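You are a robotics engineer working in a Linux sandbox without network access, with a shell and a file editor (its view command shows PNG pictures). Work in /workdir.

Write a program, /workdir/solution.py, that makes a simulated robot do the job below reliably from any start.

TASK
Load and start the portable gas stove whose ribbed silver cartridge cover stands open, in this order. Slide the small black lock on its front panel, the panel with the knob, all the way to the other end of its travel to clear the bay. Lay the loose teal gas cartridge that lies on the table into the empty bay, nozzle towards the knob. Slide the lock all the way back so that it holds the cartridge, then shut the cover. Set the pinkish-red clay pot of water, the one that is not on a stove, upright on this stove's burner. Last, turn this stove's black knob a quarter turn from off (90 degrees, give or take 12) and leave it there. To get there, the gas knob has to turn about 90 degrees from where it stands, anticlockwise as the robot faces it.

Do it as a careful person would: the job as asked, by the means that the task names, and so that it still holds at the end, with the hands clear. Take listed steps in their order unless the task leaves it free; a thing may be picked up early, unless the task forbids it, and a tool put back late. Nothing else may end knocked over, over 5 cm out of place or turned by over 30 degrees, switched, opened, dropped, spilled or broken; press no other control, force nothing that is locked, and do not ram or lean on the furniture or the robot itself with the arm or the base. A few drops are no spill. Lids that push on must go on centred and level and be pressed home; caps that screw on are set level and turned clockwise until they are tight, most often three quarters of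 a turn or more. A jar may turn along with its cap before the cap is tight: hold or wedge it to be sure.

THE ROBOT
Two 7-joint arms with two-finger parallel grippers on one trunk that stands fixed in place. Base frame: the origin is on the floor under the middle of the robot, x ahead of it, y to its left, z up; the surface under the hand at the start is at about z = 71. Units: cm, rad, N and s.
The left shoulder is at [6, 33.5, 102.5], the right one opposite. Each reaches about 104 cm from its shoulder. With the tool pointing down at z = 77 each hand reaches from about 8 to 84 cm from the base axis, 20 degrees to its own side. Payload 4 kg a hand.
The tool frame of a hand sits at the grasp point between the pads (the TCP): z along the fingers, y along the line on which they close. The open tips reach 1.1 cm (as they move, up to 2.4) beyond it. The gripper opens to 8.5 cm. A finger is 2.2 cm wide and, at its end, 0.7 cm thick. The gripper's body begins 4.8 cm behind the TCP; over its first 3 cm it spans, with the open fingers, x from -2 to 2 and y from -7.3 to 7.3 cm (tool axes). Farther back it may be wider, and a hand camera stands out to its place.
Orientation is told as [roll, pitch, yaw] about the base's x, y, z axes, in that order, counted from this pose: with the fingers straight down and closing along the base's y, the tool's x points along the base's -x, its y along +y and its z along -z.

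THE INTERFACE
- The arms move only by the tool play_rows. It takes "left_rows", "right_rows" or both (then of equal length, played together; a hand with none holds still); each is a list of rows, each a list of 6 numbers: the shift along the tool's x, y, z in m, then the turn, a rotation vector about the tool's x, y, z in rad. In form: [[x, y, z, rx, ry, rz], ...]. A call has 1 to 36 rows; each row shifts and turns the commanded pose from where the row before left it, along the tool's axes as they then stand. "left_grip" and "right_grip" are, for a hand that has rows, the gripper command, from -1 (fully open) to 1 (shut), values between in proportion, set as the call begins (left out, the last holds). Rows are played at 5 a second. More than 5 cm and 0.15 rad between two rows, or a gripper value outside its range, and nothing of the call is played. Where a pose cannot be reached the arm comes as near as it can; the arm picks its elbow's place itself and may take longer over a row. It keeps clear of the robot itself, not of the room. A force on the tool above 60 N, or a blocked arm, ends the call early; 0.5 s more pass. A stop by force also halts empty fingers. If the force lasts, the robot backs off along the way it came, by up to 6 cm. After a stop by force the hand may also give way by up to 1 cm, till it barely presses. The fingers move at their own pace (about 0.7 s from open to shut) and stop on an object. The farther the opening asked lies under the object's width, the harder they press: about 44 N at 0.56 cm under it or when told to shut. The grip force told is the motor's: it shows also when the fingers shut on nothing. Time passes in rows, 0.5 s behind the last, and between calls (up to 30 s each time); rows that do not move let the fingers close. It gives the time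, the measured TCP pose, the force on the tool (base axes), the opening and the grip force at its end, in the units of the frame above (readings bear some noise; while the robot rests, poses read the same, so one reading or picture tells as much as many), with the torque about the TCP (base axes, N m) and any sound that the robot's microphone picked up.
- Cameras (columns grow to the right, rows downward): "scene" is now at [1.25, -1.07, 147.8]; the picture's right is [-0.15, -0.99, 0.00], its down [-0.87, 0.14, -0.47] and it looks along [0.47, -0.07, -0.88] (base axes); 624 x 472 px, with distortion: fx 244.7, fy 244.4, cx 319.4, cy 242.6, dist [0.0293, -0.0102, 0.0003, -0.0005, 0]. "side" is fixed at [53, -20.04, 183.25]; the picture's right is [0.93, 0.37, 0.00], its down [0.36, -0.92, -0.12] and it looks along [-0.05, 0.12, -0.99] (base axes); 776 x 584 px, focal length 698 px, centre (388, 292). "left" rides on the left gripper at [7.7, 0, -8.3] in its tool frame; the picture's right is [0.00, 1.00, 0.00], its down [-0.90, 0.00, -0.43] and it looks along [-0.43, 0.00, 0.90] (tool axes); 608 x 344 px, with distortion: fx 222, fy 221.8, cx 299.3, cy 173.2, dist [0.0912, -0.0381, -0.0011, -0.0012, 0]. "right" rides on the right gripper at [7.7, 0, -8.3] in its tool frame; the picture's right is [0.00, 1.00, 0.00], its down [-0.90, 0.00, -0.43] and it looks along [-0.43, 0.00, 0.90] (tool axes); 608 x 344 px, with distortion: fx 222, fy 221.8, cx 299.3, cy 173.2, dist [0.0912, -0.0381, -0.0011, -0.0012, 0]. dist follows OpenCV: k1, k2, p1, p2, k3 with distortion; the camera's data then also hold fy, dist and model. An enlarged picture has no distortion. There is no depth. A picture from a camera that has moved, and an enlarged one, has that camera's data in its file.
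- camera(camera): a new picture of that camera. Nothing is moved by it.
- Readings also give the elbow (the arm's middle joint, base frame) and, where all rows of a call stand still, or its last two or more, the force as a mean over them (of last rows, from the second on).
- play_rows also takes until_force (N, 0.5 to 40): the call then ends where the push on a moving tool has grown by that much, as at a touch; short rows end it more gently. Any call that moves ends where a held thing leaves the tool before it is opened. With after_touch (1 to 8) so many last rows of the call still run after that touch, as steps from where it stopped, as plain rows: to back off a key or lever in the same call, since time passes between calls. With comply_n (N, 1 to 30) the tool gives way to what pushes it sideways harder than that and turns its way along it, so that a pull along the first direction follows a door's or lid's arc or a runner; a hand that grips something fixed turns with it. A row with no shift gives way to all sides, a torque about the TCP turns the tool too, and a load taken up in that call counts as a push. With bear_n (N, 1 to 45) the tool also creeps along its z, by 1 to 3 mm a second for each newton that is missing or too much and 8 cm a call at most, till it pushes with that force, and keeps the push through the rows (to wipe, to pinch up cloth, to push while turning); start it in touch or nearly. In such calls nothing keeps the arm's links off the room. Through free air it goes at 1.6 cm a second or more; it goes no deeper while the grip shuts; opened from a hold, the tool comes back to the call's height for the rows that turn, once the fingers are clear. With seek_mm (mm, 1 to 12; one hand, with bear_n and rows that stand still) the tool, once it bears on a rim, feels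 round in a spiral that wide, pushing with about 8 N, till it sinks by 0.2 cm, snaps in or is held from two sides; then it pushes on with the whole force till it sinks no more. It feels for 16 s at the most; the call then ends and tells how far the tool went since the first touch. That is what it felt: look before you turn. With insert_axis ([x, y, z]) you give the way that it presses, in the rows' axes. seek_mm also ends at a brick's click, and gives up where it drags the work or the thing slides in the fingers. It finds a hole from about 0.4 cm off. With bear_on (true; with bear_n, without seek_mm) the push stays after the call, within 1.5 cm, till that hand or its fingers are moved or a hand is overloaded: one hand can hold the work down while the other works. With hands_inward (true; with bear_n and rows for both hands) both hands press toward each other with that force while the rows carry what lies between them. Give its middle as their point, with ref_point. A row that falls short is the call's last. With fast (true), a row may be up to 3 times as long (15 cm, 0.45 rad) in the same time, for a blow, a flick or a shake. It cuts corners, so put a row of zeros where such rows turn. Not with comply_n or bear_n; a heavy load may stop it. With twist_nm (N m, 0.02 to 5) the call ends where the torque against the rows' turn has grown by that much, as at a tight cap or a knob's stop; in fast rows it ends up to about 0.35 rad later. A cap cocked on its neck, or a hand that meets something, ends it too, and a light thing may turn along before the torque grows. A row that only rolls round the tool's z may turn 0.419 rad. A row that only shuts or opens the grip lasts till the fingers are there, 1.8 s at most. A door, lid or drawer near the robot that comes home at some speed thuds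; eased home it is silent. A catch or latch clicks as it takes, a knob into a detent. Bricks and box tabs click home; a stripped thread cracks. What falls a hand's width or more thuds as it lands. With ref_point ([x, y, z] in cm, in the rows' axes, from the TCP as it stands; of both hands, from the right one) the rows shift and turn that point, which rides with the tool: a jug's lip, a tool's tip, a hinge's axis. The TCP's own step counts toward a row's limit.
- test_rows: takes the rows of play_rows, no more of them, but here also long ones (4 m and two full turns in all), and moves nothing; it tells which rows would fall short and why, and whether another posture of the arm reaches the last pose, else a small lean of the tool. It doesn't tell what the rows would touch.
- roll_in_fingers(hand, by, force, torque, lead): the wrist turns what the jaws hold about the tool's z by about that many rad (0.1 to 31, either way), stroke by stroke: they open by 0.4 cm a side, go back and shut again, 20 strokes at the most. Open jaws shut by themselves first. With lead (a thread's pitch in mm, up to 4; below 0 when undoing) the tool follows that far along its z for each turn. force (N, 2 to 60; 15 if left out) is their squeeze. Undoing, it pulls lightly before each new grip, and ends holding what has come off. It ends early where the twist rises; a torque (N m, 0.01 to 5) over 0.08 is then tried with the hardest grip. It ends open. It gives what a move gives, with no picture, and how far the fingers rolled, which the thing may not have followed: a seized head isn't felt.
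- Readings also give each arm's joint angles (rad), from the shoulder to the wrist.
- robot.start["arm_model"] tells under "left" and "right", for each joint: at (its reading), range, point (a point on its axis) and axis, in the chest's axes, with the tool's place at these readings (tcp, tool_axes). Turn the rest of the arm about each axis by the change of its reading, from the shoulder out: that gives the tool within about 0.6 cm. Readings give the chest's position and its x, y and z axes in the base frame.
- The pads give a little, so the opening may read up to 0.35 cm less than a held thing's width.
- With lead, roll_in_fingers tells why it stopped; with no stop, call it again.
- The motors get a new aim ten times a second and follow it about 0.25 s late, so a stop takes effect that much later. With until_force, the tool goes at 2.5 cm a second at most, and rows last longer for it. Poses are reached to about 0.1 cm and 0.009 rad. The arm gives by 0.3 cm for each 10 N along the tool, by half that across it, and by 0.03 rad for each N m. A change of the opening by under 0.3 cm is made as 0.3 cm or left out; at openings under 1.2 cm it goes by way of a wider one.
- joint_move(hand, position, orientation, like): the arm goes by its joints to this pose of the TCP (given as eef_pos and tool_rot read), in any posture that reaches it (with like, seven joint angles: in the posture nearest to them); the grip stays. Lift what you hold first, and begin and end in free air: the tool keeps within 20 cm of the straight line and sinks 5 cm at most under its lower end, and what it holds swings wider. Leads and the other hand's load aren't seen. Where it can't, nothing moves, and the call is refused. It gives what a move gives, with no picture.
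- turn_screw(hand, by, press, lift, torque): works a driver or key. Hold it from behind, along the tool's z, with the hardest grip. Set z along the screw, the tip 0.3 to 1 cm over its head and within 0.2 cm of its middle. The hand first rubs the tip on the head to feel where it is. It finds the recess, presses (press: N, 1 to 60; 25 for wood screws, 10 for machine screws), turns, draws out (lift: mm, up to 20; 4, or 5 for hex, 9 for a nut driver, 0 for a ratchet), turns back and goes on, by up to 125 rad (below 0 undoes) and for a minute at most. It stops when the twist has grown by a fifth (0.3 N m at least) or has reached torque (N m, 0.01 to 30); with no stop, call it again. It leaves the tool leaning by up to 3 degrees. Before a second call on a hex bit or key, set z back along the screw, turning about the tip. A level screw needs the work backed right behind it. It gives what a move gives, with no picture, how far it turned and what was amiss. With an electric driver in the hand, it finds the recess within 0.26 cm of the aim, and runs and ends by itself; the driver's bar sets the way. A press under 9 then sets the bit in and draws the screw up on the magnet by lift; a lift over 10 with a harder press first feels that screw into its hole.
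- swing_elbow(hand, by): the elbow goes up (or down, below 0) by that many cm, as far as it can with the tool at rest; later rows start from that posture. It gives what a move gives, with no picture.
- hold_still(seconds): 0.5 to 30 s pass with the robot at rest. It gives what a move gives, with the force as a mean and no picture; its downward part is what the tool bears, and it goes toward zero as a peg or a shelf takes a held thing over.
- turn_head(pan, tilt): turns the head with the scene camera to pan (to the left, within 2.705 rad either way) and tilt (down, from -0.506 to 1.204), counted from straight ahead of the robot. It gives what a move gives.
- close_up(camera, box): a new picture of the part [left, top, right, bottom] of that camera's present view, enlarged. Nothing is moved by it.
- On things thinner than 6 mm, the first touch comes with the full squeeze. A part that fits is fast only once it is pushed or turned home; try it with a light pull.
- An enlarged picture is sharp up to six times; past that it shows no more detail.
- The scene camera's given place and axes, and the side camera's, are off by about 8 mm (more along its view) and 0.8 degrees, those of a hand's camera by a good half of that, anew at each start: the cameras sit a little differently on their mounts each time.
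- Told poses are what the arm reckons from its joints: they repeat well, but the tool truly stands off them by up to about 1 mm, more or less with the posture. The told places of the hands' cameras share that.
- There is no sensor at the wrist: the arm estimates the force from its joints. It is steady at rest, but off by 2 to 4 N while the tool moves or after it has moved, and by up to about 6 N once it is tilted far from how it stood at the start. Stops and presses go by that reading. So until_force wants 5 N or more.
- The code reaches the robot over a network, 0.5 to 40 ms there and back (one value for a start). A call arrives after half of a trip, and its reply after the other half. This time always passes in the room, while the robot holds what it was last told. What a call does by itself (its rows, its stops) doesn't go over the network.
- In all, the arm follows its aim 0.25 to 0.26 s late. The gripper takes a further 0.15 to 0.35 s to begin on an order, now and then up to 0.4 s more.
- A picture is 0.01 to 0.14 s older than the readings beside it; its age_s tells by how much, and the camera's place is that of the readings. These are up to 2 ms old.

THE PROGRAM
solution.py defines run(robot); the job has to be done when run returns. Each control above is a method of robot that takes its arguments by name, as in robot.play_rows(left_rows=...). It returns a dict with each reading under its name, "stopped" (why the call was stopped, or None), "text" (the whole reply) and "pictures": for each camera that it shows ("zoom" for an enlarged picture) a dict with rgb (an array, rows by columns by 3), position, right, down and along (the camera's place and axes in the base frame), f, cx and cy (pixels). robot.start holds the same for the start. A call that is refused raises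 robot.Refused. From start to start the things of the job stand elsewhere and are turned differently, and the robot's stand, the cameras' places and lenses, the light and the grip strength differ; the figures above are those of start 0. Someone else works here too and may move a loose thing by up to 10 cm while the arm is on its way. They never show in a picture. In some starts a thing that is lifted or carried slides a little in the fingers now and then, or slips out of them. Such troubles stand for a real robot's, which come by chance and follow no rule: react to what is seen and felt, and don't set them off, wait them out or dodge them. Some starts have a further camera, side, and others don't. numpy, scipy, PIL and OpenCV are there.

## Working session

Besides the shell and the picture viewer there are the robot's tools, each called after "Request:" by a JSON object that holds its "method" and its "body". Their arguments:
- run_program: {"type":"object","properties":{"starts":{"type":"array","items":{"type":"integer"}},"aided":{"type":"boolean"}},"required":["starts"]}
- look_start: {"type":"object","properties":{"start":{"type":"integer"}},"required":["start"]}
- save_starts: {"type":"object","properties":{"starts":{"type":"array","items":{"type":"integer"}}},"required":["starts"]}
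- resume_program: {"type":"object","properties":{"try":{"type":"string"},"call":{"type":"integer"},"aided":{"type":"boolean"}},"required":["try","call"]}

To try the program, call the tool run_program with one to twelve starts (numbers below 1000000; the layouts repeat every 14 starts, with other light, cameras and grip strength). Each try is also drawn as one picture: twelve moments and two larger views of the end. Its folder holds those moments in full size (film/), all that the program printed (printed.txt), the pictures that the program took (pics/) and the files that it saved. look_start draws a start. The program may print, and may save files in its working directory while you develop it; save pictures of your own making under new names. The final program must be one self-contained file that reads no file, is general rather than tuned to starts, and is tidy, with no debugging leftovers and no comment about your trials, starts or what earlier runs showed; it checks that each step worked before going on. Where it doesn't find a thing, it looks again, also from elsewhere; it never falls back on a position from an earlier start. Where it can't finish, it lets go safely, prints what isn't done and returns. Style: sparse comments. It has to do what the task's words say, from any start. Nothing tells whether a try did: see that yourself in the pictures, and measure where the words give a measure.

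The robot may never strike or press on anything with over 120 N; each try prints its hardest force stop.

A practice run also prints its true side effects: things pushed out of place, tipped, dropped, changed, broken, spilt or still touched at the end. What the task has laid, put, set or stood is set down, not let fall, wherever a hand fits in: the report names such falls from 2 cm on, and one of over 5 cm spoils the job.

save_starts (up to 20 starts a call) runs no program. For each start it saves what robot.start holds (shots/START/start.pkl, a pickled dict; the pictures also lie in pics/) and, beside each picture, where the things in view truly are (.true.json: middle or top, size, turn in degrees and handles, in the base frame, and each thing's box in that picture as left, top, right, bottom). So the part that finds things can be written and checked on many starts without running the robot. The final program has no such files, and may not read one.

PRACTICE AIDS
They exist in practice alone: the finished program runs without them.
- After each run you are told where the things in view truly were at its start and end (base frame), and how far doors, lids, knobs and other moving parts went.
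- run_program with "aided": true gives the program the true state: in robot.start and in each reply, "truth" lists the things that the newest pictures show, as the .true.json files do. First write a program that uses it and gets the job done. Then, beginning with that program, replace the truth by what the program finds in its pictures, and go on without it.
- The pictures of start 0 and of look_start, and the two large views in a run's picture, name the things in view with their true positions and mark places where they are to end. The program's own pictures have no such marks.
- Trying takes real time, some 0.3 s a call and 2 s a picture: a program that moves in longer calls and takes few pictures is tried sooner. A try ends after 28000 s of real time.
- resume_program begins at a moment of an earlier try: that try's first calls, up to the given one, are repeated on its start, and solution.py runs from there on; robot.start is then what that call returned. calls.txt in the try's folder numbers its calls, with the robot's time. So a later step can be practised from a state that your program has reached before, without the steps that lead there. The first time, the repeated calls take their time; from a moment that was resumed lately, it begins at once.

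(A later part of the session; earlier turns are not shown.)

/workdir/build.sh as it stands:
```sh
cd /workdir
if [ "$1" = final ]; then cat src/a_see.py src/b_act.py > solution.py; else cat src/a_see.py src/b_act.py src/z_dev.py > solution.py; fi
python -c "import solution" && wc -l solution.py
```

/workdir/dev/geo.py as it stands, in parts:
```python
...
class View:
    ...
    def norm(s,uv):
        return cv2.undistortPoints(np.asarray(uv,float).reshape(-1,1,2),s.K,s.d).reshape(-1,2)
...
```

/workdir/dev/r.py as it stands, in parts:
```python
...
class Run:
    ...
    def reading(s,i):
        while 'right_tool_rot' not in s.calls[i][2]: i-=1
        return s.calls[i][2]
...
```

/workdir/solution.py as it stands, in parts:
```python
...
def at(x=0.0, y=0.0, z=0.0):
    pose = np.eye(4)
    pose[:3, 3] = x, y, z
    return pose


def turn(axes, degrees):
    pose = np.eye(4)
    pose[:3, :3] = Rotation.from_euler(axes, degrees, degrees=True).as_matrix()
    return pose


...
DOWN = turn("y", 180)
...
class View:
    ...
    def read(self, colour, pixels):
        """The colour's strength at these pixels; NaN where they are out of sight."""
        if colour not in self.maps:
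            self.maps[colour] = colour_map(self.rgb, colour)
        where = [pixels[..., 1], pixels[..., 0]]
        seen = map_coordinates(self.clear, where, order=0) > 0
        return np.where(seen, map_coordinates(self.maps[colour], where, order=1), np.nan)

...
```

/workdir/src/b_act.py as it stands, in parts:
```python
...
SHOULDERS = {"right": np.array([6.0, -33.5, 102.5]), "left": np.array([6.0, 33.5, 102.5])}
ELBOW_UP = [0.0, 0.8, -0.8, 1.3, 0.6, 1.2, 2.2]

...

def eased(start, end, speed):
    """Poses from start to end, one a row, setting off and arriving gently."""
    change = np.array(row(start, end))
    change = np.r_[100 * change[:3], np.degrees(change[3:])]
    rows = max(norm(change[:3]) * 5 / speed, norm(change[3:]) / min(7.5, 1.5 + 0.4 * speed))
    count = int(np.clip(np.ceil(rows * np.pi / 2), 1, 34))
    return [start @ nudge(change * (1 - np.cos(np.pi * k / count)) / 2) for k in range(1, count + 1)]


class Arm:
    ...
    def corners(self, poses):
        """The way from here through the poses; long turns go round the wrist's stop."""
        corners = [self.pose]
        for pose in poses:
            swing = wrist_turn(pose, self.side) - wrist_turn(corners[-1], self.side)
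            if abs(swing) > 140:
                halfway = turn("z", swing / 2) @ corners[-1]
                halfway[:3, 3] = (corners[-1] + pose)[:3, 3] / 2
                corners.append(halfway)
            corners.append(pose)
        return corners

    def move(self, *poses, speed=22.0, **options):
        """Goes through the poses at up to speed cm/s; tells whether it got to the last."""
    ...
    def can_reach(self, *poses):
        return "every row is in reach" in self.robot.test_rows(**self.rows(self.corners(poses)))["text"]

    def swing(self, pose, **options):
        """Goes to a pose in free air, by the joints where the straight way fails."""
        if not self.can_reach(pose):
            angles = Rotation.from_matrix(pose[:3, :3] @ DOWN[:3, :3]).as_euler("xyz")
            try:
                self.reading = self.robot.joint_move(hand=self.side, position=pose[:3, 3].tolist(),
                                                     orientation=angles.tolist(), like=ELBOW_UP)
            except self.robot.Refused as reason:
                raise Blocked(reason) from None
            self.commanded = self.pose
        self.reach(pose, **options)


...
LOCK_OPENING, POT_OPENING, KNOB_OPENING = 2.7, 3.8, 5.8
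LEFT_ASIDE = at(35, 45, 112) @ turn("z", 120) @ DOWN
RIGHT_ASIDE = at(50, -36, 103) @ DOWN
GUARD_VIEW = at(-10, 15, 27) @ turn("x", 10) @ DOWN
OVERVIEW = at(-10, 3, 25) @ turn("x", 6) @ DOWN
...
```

```bash
cd /workdir; python - <<'P'
p='src/b_act.py'; s=open(p).read()
def rep(a,b,n=1):
    global s
    assert s.count(a)==n,(a,s.count(a))
    s=s.replace(a,b)
rep('''                halfway = turn("z", swing / 2) @ corners[-1]
                halfway[:3, 3] = (corners[-1] + pose)[:3, 3] / 2
                corners.append(halfway)
''','''                corners.append(halfway(corners[-1], pose, swing))
''')
rep('''def eased(''','''def halfway(start, end, swing):
    """The middle between two poses, for a turn by swing degrees about the vertical."""
    along = (start + end)[:3, 2]
    sideways = np.cross((turn("z", swing / 2) @ start)[:3, 1], along)
    axes = np.column_stack([sideways, np.cross(along, sideways), along])
    middle = (start + end) / 2
    middle[:3, :3] = axes / norm(axes, axis=0)
    return middle


def eased(''')
rep('''        """Goes to a pose in free air, by the joints where the straight way fails."""
        if not self.can_reach(pose):
''','''        """Goes to a pose in free air; by the joints if the straight way fails or the wrist is flipped."""
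        if self.reading[f"{self.side}_joint angles"][5] < 0 or not self.can_reach(pose):
            self.move(at(*(ASIDE[self.side] - self.pose)[:3, 3]) @ self.pose)
''')
rep('''LEFT_ASIDE = at(35, 45, 112) @ turn("z", 120) @ DOWN
RIGHT_ASIDE = at(50, -36, 103) @ DOWN
''','')
rep('''ELBOW_UP = [''','''ASIDE = {"right": at(50, -36, 103) @ DOWN, "left": at(35, 45, 112) @ turn("z", 120) @ DOWN}
ELBOW_UP = [''')
s=s.replace('LEFT_ASIDE','ASIDE["left"]').replace('RIGHT_ASIDE','ASIDE["right"]')
open(p,'w').write(s)
P
sh build.sh; awk 'length>110' solution.py | head -3; sed -n '/^class Arm/,/^# ---.* the job/p' src/b_act.py
```

```text
1340 solution.py
        return '[%.2f %.2f %.2f | %.1f %.1f %.1f]'%(*x[:3,3],*Rotation.from_matrix(x[:3,:3]).as_euler('xyz',degrees=True))
for _n in ('mount_by_pads','fit_stove_and_mount','lock_place','cover_angle','knob_angle','flame_seen'): globals()[_n]=_wrap(globals()[_n],_n,True)
for _n in [n for n in vars(Job) if not n.startswith('_') and n not in('look','travel','look_from','survey','see_pot','pot_in_hand','clearance','hindrance','view_from_above','view_from_front','attempt','in_the_way','pot_holds','holding_knob','see_cartridge','still_there')]: setattr(Job,_n,_wrap(getattr(Job,_n),'== '+_n))
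class Arm:
    def __init__(self, robot, side):
        self.robot, self.side, self.reading = robot, side, robot.start
        self.held_width = 0.0
        self.commanded = self.pose
        self.team = [self]

    @property
    def pose(self):
        angles = np.degrees(self.reading[f"{self.side}_tool_rot"])
        return at(*self.reading[f"{self.side}_eef_pos"]) @ turn("xyz", angles) @ DOWN

    @property
    def opening(self):
        return self.reading[f"{self.side}_gripper_width"]

    @property
    def holding(self):
        return self.opening > max(0.25, self.held_width - 0.6)

    def view(self):
        return View(self.robot.camera(camera=self.side)["pictures"][self.side], self.pose)

    def rows(self, path):
        """Rows that take this hand along the path, and the team with it as one rigid body."""
        links = {f"{arm.side}_rows": inv(path[0]) @ arm.commanded for arm in self.team}
        return {name: [row(start @ link, end @ link) for start, end in zip(path, path[1:])]
                for name, link in links.items()}

    def play(self, path, opening=None, **options):
        if opening is not None:
            command = float(np.clip(1 - 2 * opening / WIDE_OPEN, -1, 1))
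            options.update({f"{arm.side}_grip": command for arm in self.team})
        reading = self.robot.play_rows(**self.rows(path), **options)
        for arm in self.team:
            arm.reading, arm.commanded = reading, path[-1] @ inv(path[0]) @ arm.commanded
            if reading["stopped"] or distance(arm.commanded, arm.pose) > 1:
                arm.commanded = arm.pose

    def grip(self, opening):
        self.play([self.pose] * 2, opening)
        self.held_width = self.opening

    def corners(self, poses):
        """The way from here through the poses; long turns go round the wrist's stop."""
        corners = [self.pose]
        for pose in poses:
            swing = wrist_turn(pose, self.side) - wrist_turn(corners[-1], self.side)
            if abs(swing) > 140:
                corners.append(halfway(corners[-1], pose, swing))
            corners.append(pose)
        return corners

    def move(self, *poses, speed=22.0, **options):
        """Goes through the poses at up to speed cm/s; tells whether it got to the last."""
        path, corners = [self.pose], self.corners(poses)
        for start, end in zip(corners, corners[1:]):
            path += eased(start, end, speed)
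        path.append(path[-1])
        for first in range(0, len(path) - 1, 36):
            self.play(path[first:first + 37], **options)
            if self.reading["stopped"]:
                return False
        return distance(self.pose, poses[-1]) < 2 and angle_between(self.pose, poses[-1]) < 5

    def reach(self, *poses, **options):
        if not self.move(*poses, **options):
            raise Blocked(self.reading["stopped"] or "a pose is out of the arm's reach")

    def lower(self, pose, **options):
        """Feels its way to a pose, past one early stop; tells whether it came near."""
        for _ in range(2):
            self.move(pose, **options)
            if distance(self.pose, pose) < 1.3:
                return True
        return False

    def can_reach(self, *poses):
        return "every row is in reach" in self.robot.test_rows(**self.rows(self.corners(poses)))["text"]

    def swing(self, pose, **options):
        """Goes to a pose in free air; by the joints if the straight way fails or the wrist is flipped."""
        if self.reading[f"{self.side}_joint angles"][5] < 0 or not self.can_reach(pose):
            self.move(at(*(ASIDE[self.side] - self.pose)[:3, 3]) @ self.pose)
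            angles = Rotation.from_matrix(pose[:3, :3] @ DOWN[:3, :3]).as_euler("xyz")
            try:
                self.reading = self.robot.joint_move(hand=self.side, position=pose[:3, 3].tolist(),
                                                     orientation=angles.tolist(), like=ELBOW_UP)
            except self.robot.Refused as reason:
                raise Blocked(reason) from None
            self.commanded = self.pose
        self.reach(pose, **options)


# ---------------------------------------------------------------- the job
```

Request:
{"method": "run_program", "body": {"starts": [411,402,405,404,406,408,412,401], "aided": true}}

```text
start 411: the program ran to its end; ended at 266 s after 160 calls; force stops 0; side effects: none; picture: runs/063_start411/film.png
truly, at the start (base frame, cm): cartridge lock middle [43.9, 1.1, 78.2], slid to 4.2 (shut 0.0, open 4.2); gas cartridge middle [52.8, -22.0, 74.2], turned -90.0 degrees; first stove cartridge bay top [51.1, -0.8, 72.9], turned -86.0 degrees; cartridge cover middle [51.8, -9.2, 77.3], turned to 100.0 degrees (shut 0.0, open 100.0); clay pot middle [89.8, -7.0, 74.5], turned -174.0 degrees; first stove burner top [48.7, 16.2, 80.9], turned -86.0 degrees; gas knob middle [36.0, -2.1, 76.1], turned to 0.0 degrees (shut 0.0, open 100.0); wind guard middle [48.7, 16.2, 80.9], turned -86.0 degrees; gas stove middle [49.0, 11.4, 76.0], turned -86.0 degrees; folded hand towel middle [46.1, 38.1, 72.2], its own corners [[36.7, 43.3, 71.3], [36.6, 42.5, 71.9], [35.7, 41.6, 72.4], [37.3, 43.3, 73.0]], 27% lying open
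truly, at the end (base frame, cm): cartridge lock middle [43.9, 1.1, 78.2], slid to 4.2 (shut 0.0, open 4.2); gas cartridge middle [51.5, -0.8, 76.2], turned -83.0 degrees; first stove cartridge bay top [51.1, -0.8, 72.9], turned -86.0 degrees; cartridge cover middle [51.2, -2.3, 78.9], turned to -0.0 degrees (shut 0.0, open 100.0); clay pot middle [49.0, 16.5, 84.4], turned 155.0 degrees; first stove burner top [48.7, 16.2, 80.9], turned -86.0 degrees; gas knob middle [36.0, -2.1, 76.1], turned to 89.1 degrees (shut 0.0, open 100.0); wooden mortar middle [46.7, 65.4, 79.4], turned -50.0 degrees; folded hand towel middle [46.1, 38.1, 72.2], its own corners [[36.7, 43.3, 71.3], [36.6, 42.5, 71.9], [35.7, 41.6, 72.4], [37.3, 43.3, 73.0]], 27% lying open; chopping board middle [48.1, 62.5, 72.9], turned -90.0 degrees; wind guard middle [48.7, 16.2, 80.9], turned -86.0 degrees
truly, parts that move: cartridge lock slides from 0 (shut) to 42 (open) mm: 42 at the start, -0 to 42 on the way, 42 at the end; cartridge cover turns from 0 (shut) to 100 (open) degrees: 100 at the start, -0 to 100 on the way, -0 at the end; gas knob turns from 0 (shut) to 100 (open) degrees: 0 at the start, 0 to 89.1 on the way, 89.1 at the end
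Done.

start 402: the program ran to its end; ended at 261 s after 156 calls; force stops 0; side effects: none; picture: runs/063_start402/film.png
truly, at the start (base frame, cm): cartridge lock middle [48.9, 6.1, 78.2], slid to 4.2 (shut 0.0, open 4.2); gas cartridge middle [57.8, -17.0, 74.2], turned -90.0 degrees; first stove cartridge bay top [56.1, 4.2, 72.9], turned -86.0 degrees; cartridge cover middle [56.8, -4.2, 77.3], turned to 100.0 degrees (shut 0.0, open 100.0); clay pot middle [89.2, -23.4, 74.5], turned 44.0 degrees; first stove burner top [53.7, 21.2, 80.9], turned -86.0 degrees; gas knob middle [41.0, 2.9, 76.1], turned to 0.0 degrees (shut 0.0, open 100.0); wind guard middle [53.7, 21.2, 80.9], turned -86.0 degrees; gas stove middle [54.0, 16.4, 76.0], turned -86.0 degrees; folded hand towel middle [51.1, 43.1, 72.2], its own corners [[41.7, 48.3, 71.3], [41.6, 47.5, 71.9], [40.7, 46.6, 72.4], [42.3, 48.3, 73.0]], 27% lying open
truly, at the end (base frame, cm): cartridge lock middle [48.9, 6.1, 78.2], slid to 4.2 (shut 0.0, open 4.2); gas cartridge middle [56.5, 3.8, 76.1], turned -86.0 degrees; first stove cartridge bay top [56.1, 4.2, 72.9], turned -86.0 degrees; cartridge cover middle [56.2, 2.7, 78.9], turned to -0.0 degrees (shut 0.0, open 100.0); clay pot middle [53.9, 21.3, 84.4], turned 0.0 degrees; first stove burner top [53.7, 21.2, 80.9], turned -86.0 degrees; gas knob middle [41.0, 2.9, 76.1], turned to 90.6 degrees (shut 0.0, open 100.0); wooden pestle middle [53.1, 67.2, 85.1], turned -100.0 degrees; folded hand towel middle [51.1, 43.1, 72.2], its own corners [[41.7, 48.3, 71.3], [41.6, 47.5, 71.9], [40.7, 46.6, 72.4], [42.3, 48.3, 73.0]], 27% lying open; wind guard middle [53.7, 21.2, 80.9], turned -86.0 degrees; wooden mortar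 middle [51.7, 70.4, 79.4], turned -50.0 degrees
truly, parts that move: cartridge lock slides from 0 (shut) to 42 (open) mm: 42 at the start, -0 to 42 on the way, 42 at the end; cartridge cover turns from 0 (shut) to 100 (open) degrees: 100 at the start, -0 to 100 on the way, -0 at the end; gas knob turns from 0 (shut) to 100 (open) degrees: 0 at the start, 0 to 90.8 on the way, 90.6 at the end
Done.

start 405: the program ran to its end; ended at 256 s after 156 calls; force stops 0; side effects: none; picture: runs/063_start405/film.png
truly, at the start (base frame, cm): cartridge lock middle [48.9, 6.1, 78.2], slid to 4.2 (shut 0.0, open 4.2); gas cartridge middle [57.9, -17.0, 74.2], turned -90.0 degrees; first stove cartridge bay top [56.1, 4.2, 72.9], turned -85.0 degrees; cartridge cover middle [56.8, -4.2, 77.3], turned to 100.0 degrees (shut 0.0, open 100.0); clay pot middle [84.8, -17.1, 74.5], turned 8.0 degrees; first stove burner top [53.7, 21.2, 80.9], turned -85.0 degrees; gas knob middle [41.0, 2.9, 76.1], turned to 0.0 degrees (shut 0.0, open 100.0); wind guard middle [53.7, 21.2, 80.9], turned -85.0 degrees; gas stove middle [54.0, 16.4, 76.0], turned -85.0 degrees
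truly, at the end (base frame, cm): cartridge lock middle [48.9, 6.1, 78.2], slid to 4.2 (shut 0.0, open 4.2); gas cartridge middle [56.2, 4.3, 76.2], turned -86.0 degrees; first stove cartridge bay top [56.1, 4.2, 72.9], turned -85.0 degrees; cartridge cover middle [56.2, 2.8, 78.9], turned to -0.0 degrees (shut 0.0, open 100.0); clay pot middle [54.1, 21.3, 84.4], turned -26.0 degrees; first stove burner top [53.7, 21.2, 80.9], turned -85.0 degrees; gas knob middle [41.0, 2.9, 76.1], turned to 91.7 degrees (shut 0.0, open 100.0); wooden pestle middle [53.1, 67.2, 85.1], turned -100.0 degrees; folded hand towel middle [51.1, 43.1, 72.2], its own corners [[41.7, 48.3, 71.3], [41.6, 47.5, 71.9], [40.7, 46.6, 72.4], [42.3, 48.4, 73.0]], 27% lying open; wind guard middle [53.7, 21.2, 80.9], turned -86.0 degrees; wooden mortar middle [51.7, 70.4, 79.4], turned -50.0 degrees
truly, parts that move: cartridge lock slides from 0 (shut) to 42 (open) mm: 42 at the start, -0 to 42 on the way, 42 at the end; cartridge cover turns from 0 (shut) to 100 (open) degrees: 100 at the start, -0 to 100 on the way, -0 at the end; gas knob turns from 0 (shut) to 100 (open) degrees: 0 at the start, 0 to 91.8 on the way, 91.7 at the end
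Done.

start 404: the program ran to its end; ended at 256 s after 154 calls; force stops 0; side effects: none; picture: runs/063_start404/film.png
truly, at the start (base frame, cm): cartridge lock middle [43.9, 6.1, 78.2], slid to 4.2 (shut 0.0, open 4.2); gas cartridge middle [52.8, -17.0, 74.2], turned -90.0 degrees; first stove cartridge bay top [51.1, 4.2, 72.9], turned -86.0 degrees; cartridge cover middle [51.8, -4.2, 77.3], turned to 100.0 degrees (shut 0.0, open 100.0); clay pot middle [84.0, -25.3, 74.5], turned -117.0 degrees; first stove burner top [48.7, 21.2, 80.9], turned -86.0 degrees; gas knob middle [36.0, 2.9, 76.1], turned to 0.0 degrees (shut 0.0, open 100.0); wind guard middle [48.7, 21.2, 80.9], turned -86.0 degrees; gas stove middle [49.0, 16.4, 76.0], turned -86.0 degrees; folded hand towel middle [46.1, 43.1, 72.2], its own corners [[36.7, 48.3, 71.3], [36.6, 47.5, 71.9], [35.7, 46.6, 72.4], [37.3, 48.3, 73.0]], 27% lying open
truly, at the end (base frame, cm): cartridge lock middle [43.9, 6.0, 78.2], slid to 4.2 (shut 0.0, open 4.2); gas cartridge middle [51.3, 4.6, 76.2], turned -86.0 degrees; first stove cartridge bay top [51.1, 4.2, 72.9], turned -85.0 degrees; cartridge cover middle [51.2, 2.7, 78.9], turned to -0.0 degrees (shut 0.0, open 100.0); clay pot middle [48.9, 21.6, 84.4], turned -165.0 degrees; first stove burner top [48.7, 21.2, 80.9], turned -85.0 degrees; gas knob middle [36.0, 2.9, 76.1], turned to 89.2 degrees (shut 0.0, open 100.0); wooden pestle middle [48.1, 67.2, 85.1], turned -100.0 degrees; folded hand towel middle [46.1, 43.1, 72.2], its own corners [[36.7, 48.3, 71.3], [36.6, 47.5, 71.9], [35.7, 46.6, 72.4], [37.3, 48.3, 73.0]], 27% lying open; wind guard middle [48.7, 21.2, 80.9], turned -85.0 degrees; wooden mortar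 middle [46.7, 70.4, 79.4], turned -50.0 degrees
truly, parts that move: cartridge lock slides from 0 (shut) to 42 (open) mm: 42 at the start, -0 to 42 on the way, 42 at the end; cartridge cover turns from 0 (shut) to 100 (open) degrees: 100 at the start, -0 to 100 on the way, -0 at the end; gas knob turns from 0 (shut) to 100 (open) degrees: 0 at the start, 0 to 89.2 on the way, 89.2 at the end
Done.

start 406: the program ran to its end; ended at 278 s after 173 calls; force stops 0; side effects: none; picture: runs/063_start406/film.png
truly, at the start (base frame, cm): cartridge lock middle [43.9, 6.1, 78.2], slid to 4.2 (shut 0.0, open 4.2); gas cartridge middle [52.8, -17.0, 74.2], turned -90.0 degrees; first stove cartridge bay top [51.1, 4.2, 72.9], turned -86.0 degrees; cartridge cover middle [51.8, -4.2, 77.3], turned to 100.0 degrees (shut 0.0, open 100.0); clay pot middle [81.6, -16.5, 74.5], turned -175.0 degrees; first stove burner top [48.7, 21.2, 80.9], turned -86.0 degrees; gas knob middle [36.0, 2.9, 76.1], turned to 0.0 degrees (shut 0.0, open 100.0); wind guard middle [48.7, 21.2, 80.9], turned -86.0 degrees; gas stove middle [49.0, 16.4, 76.0], turned -86.0 degrees
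truly, at the end (base frame, cm): cartridge lock middle [43.9, 6.1, 78.2], slid to 4.2 (shut 0.0, open 4.2); gas cartridge middle [51.1, 4.6, 76.2], turned 94.0 degrees; first stove cartridge bay top [51.1, 4.2, 72.9], turned -86.0 degrees; cartridge cover middle [51.2, 2.7, 78.9], turned to -0.0 degrees (shut 0.0, open 100.0); clay pot middle [48.1, 21.6, 84.4], turned 155.0 degrees; first stove burner top [48.7, 21.2, 80.9], turned -86.0 degrees; gas knob middle [36.0, 2.9, 76.1], turned to 90.7 degrees (shut 0.0, open 100.0); wooden pestle middle [48.1, 67.2, 85.1], turned -100.0 degrees; folded hand towel middle [46.1, 43.1, 72.2], its own corners [[36.7, 48.3, 71.3], [36.6, 47.5, 71.9], [35.7, 46.6, 72.4], [37.3, 48.3, 73.0]], 27% lying open; wind guard middle [48.7, 21.2, 80.9], turned -86.0 degrees; wooden mortar middle [46.7, 70.4, 79.4], turned -50.0 degrees
truly, parts that move: cartridge lock slides from 0 (shut) to 42 (open) mm: 42 at the start, -0 to 42 on the way, 42 at the end; cartridge cover turns from 0 (shut) to 100 (open) degrees: 100 at the start, -0 to 100 on the way, -0 at the end; gas knob turns from 0 (shut) to 100 (open) degrees: 0 at the start, 0 to 90.7 on the way, 90.7 at the end
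Interrupted: stopped in row 6 (right hand): the held thing left the tool; the commanded pose is now the measured one
Done.

start 408: the program ran to its end; ended at 259 s after 155 calls; force stops 0; side effects: none; picture: runs/063_start408/film.png
truly, at the start (base frame, cm): cartridge lock middle [38.9, 6.1, 78.2], slid to 4.2 (shut 0.0, open 4.2); gas cartridge middle [47.8, -17.0, 74.2], turned -90.0 degrees; first stove cartridge bay top [46.1, 4.2, 72.9], turned -86.0 degrees; cartridge cover middle [46.8, -4.2, 77.3], turned to 100.0 degrees (shut 0.0, open 100.0); clay pot middle [82.1, -16.6, 74.5], turned -143.0 degrees; first stove burner top [43.7, 21.2, 80.9], turned -86.0 degrees; gas knob middle [31.0, 2.9, 76.1], turned to 0.0 degrees (shut 0.0, open 100.0); wind guard middle [43.7, 21.2, 80.9], turned -86.0 degrees; gas stove middle [44.0, 16.4, 76.0], turned -86.0 degrees; folded hand towel middle [41.1, 43.1, 72.2], its own corners [[31.7, 48.3, 71.3], [31.6, 47.5, 71.9], [30.7, 46.6, 72.4], [32.3, 48.3, 73.0]], 27% lying open
truly, at the end (base frame, cm): cartridge lock middle [38.9, 6.1, 78.2], slid to 4.2 (shut 0.0, open 4.2); gas cartridge middle [46.1, 4.6, 76.2], turned -85.0 degrees; first stove cartridge bay top [46.1, 4.2, 72.9], turned -86.0 degrees; cartridge cover middle [46.2, 2.7, 78.9], turned to -0.0 degrees (shut 0.0, open 100.0); clay pot middle [43.5, 21.1, 84.4], turned 179.0 degrees; first stove burner top [43.7, 21.2, 80.9], turned -86.0 degrees; gas knob middle [31.0, 2.9, 76.1], turned to 91.0 degrees (shut 0.0, open 100.0); wooden pestle middle [43.1, 67.2, 85.1], turned -100.0 degrees; folded hand towel middle [41.1, 43.1, 72.2], its own corners [[31.7, 48.3, 71.3], [31.6, 47.5, 71.9], [30.7, 46.6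, 72.4], [32.3, 48.3, 73.0]], 27% lying open; wind guard middle [43.7, 21.2, 80.9], turned -86.0 degrees; wooden mortar middle [41.7, 70.4, 79.4], turned -50.0 degrees
truly, parts that move: cartridge lock slides from 0 (shut) to 42 (open) mm: 42 at the start, -0 to 42 on the way, 42 at the end; cartridge cover turns from 0 (shut) to 100 (open) degrees: 100 at the start, -0 to 100 on the way, -0 at the end; gas knob turns from 0 (shut) to 100 (open) degrees: 0 at the start, 0 to 91 on the way, 91 at the end
Done.

start 412: the program ran to its end; ended at 257 s after 155 calls; force stops 0; side effects: none; picture: runs/063_start412/film.png
truly, at the start (base frame, cm): cartridge lock middle [43.9, 11.1, 78.2], slid to 4.2 (shut 0.0, open 4.2); gas cartridge middle [52.8, -12.0, 74.2], turned -90.0 degrees; first stove cartridge bay top [51.1, 9.2, 72.9], turned -86.0 degrees; cartridge cover middle [51.8, 0.8, 77.3], turned to 100.0 degrees (shut 0.0, open 100.0); clay pot middle [88.4, -17.5, 74.5], turned -151.0 degrees; first stove burner top [48.7, 26.2, 80.9], turned -86.0 degrees; gas knob middle [36.0, 7.9, 76.1], turned to 0.0 degrees (shut 0.0, open 100.0); wind guard middle [48.7, 26.2, 80.9], turned -86.0 degrees; gas stove middle [49.0, 21.4, 76.0], turned -86.0 degrees; folded hand towel middle [46.1, 48.1, 72.2], its own corners [[36.7, 53.3, 71.3], [36.6, 52.5, 71.9], [35.7, 51.6, 72.4], [37.3, 53.3, 73.0]], 27% lying open
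truly, at the end (base frame, cm): cartridge lock middle [43.9, 11.1, 78.2], slid to 4.2 (shut 0.0, open 4.2); gas cartridge middle [51.3, 9.2, 76.2], turned -87.0 degrees; first stove cartridge bay top [51.1, 9.2, 72.9], turned -86.0 degrees; cartridge cover middle [51.2, 7.7, 78.9], turned to -0.0 degrees (shut 0.0, open 100.0); clay pot middle [48.2, 26.5, 84.4], turned 175.0 degrees; first stove burner top [48.7, 26.2, 80.9], turned -86.0 degrees; gas knob middle [36.0, 7.9, 76.1], turned to 88.4 degrees (shut 0.0, open 100.0); wind guard middle [48.7, 26.2, 80.9], turned -86.0 degrees; wooden pestle middle [48.1, 72.2, 85.1], turned -100.0 degrees; folded hand towel middle [46.1, 48.1, 72.2], its own corners [[36.7, 53.3, 71.3], [36.6, 52.5, 71.9], [35.7, 51.6, 72.4], [37.3, 53.3, 73.0]], 27% lying open; gas stove middle [49.0, 21.4, 76.0], turned -86.0 degrees
truly, parts that move: cartridge lock slides from 0 (shut) to 42 (open) mm: 42 at the start, -0 to 42 on the way, 42 at the end; cartridge cover turns from 0 (shut) to 100 (open) degrees: 100 at the start, -0 to 100 on the way, -0 at the end; gas knob turns from 0 (shut) to 100 (open) degrees: 0 at the start, 0 to 88.4 on the way, 88.4 at the end
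Done.

start 401: the program ran to its end; ended at 257 s after 156 calls; force stops 0; side effects: none; picture: runs/063_start401/film.png
truly, at the start (base frame, cm): cartridge lock middle [43.9, 6.1, 78.2], slid to 4.2 (shut 0.0, open 4.2); gas cartridge middle [52.8, -17.0, 74.2], turned -90.0 degrees; first stove cartridge bay top [51.1, 4.2, 72.9], turned -86.0 degrees; cartridge cover middle [51.8, -4.2, 77.3], turned to 100.0 degrees (shut 0.0, open 100.0); clay pot middle [92.1, -8.9, 74.5], turned -1.0 degrees; first stove burner top [48.7, 21.2, 80.9], turned -86.0 degrees; gas knob middle [36.0, 2.9, 76.1], turned to 0.0 degrees (shut 0.0, open 100.0); wind guard middle [48.7, 21.2, 80.9], turned -86.0 degrees; gas stove middle [49.0, 16.4, 76.0], turned -86.0 degrees; folded hand towel middle [46.1, 43.1, 72.2], its own corners [[36.7, 48.3, 71.3], [36.6, 47.5, 71.9], [35.7, 46.6, 72.4], [37.3, 48.3, 73.0]], 27% lying open
truly, at the end (base frame, cm): cartridge lock middle [43.9, 6.1, 78.2], slid to 4.2 (shut 0.0, open 4.2); gas cartridge middle [51.4, 4.6, 76.2], turned -86.0 degrees; first stove cartridge bay top [51.1, 4.2, 72.9], turned -86.0 degrees; cartridge cover middle [51.2, 2.7, 78.9], turned to -0.0 degrees (shut 0.0, open 100.0); clay pot middle [48.3, 21.7, 84.4], turned -26.0 degrees; first stove burner top [48.7, 21.2, 80.9], turned -86.0 degrees; gas knob middle [36.0, 2.9, 76.1], turned to 91.2 degrees (shut 0.0, open 100.0); wooden pestle middle [48.1, 67.2, 85.1], turned -100.0 degrees; folded hand towel middle [46.1, 43.1, 72.2], its own corners [[36.7, 48.3, 71.3], [36.6, 47.5, 71.9], [35.7, 46.6, 72.4], [37.3, 48.3, 73.0]], 27% lying open; wind guard middle [48.7, 21.2, 80.9], turned -86.0 degrees; wooden mortar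 middle [46.7, 70.4, 79.4], turned -50.0 degrees
truly, parts that move: cartridge lock slides from 0 (shut) to 42 (open) mm: 42 at the start, -0 to 42 on the way, 42 at the end; cartridge cover turns from 0 (shut) to 100 (open) degrees: 100 at the start, -0 to 100 on the way, -0 at the end; gas knob turns from 0 (shut) to 100 (open) degrees: 0 at the start, 0 to 91.2 on the way, 91.2 at the end
Done.
```

```bash
cd /workdir; sh dev/pair.sh 063
```

```text
063_start401 F32 cart 1 shift 0 open 0 left 0 tow 1 take 2 carry 1 lock 5 knob 1 inner 4 w 0.65 0.85 down [(86.06, 86.46, True)] sup 0.82 joint 1 short 0 Done.
063_start402 F34 cart 1 shift 0 open 0 left 0 tow 1 take 2 carry 1 lock 5 knob 1 inner 4 w 0.68 0.79 down [(86.08, 86.58, True)] sup 0.85 joint 0 short 0 Done.
063_start404 F43 cart 1 shift 0 open 0 left 0 tow 1 take 2 carry 1 lock 5 knob 1 inner 4 w 0.94 1.08 down [(86.02, 86.51, True)] sup 0.84 joint 0 short 0 Done.
063_start405 F43 cart 1 shift 0 open 0 left 0 tow 1 take 2 carry 1 lock 5 knob 1 inner 3 w 0.65 0.79 down [(85.81, 86.19, False)] sup 0.78 joint 0 short 0 Done.
063_start406 F27 cart 2 shift 0 open 0 left 1 tow 1 take 2 carry 1 lock 6 knob 1 inner 5 w 0.78 0.81 down [(85.72, 85.76, False)] sup 0.86 joint 0 short 0 Done.
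063_start408 F33 cart 1 shift 0 open 0 left 0 tow 1 take 2 carry 1 lock 5 knob 1 inner 3 w 0.64 0.97 down [(86.33, 86.3, True)] sup 0.84 joint 0 short 0 Done.
063_start411 F27 cart 1 shift 0 open 0 left 0 tow 1 take 2 carry 1 lock 5 knob 1 inner 4 w 0.68 0.8 down [(86.06, 86.2, True)] sup 0.74 joint 1 short 0 Done.
063_start412 F32 cart 1 shift 0 open 0 left 0 tow 1 take 2 carry 1 lock 5 knob 1 inner 5 w 0.87 0.96 down [(85.95, 85.96, False)] sup 0.8 joint 0 short 0 Done.
```

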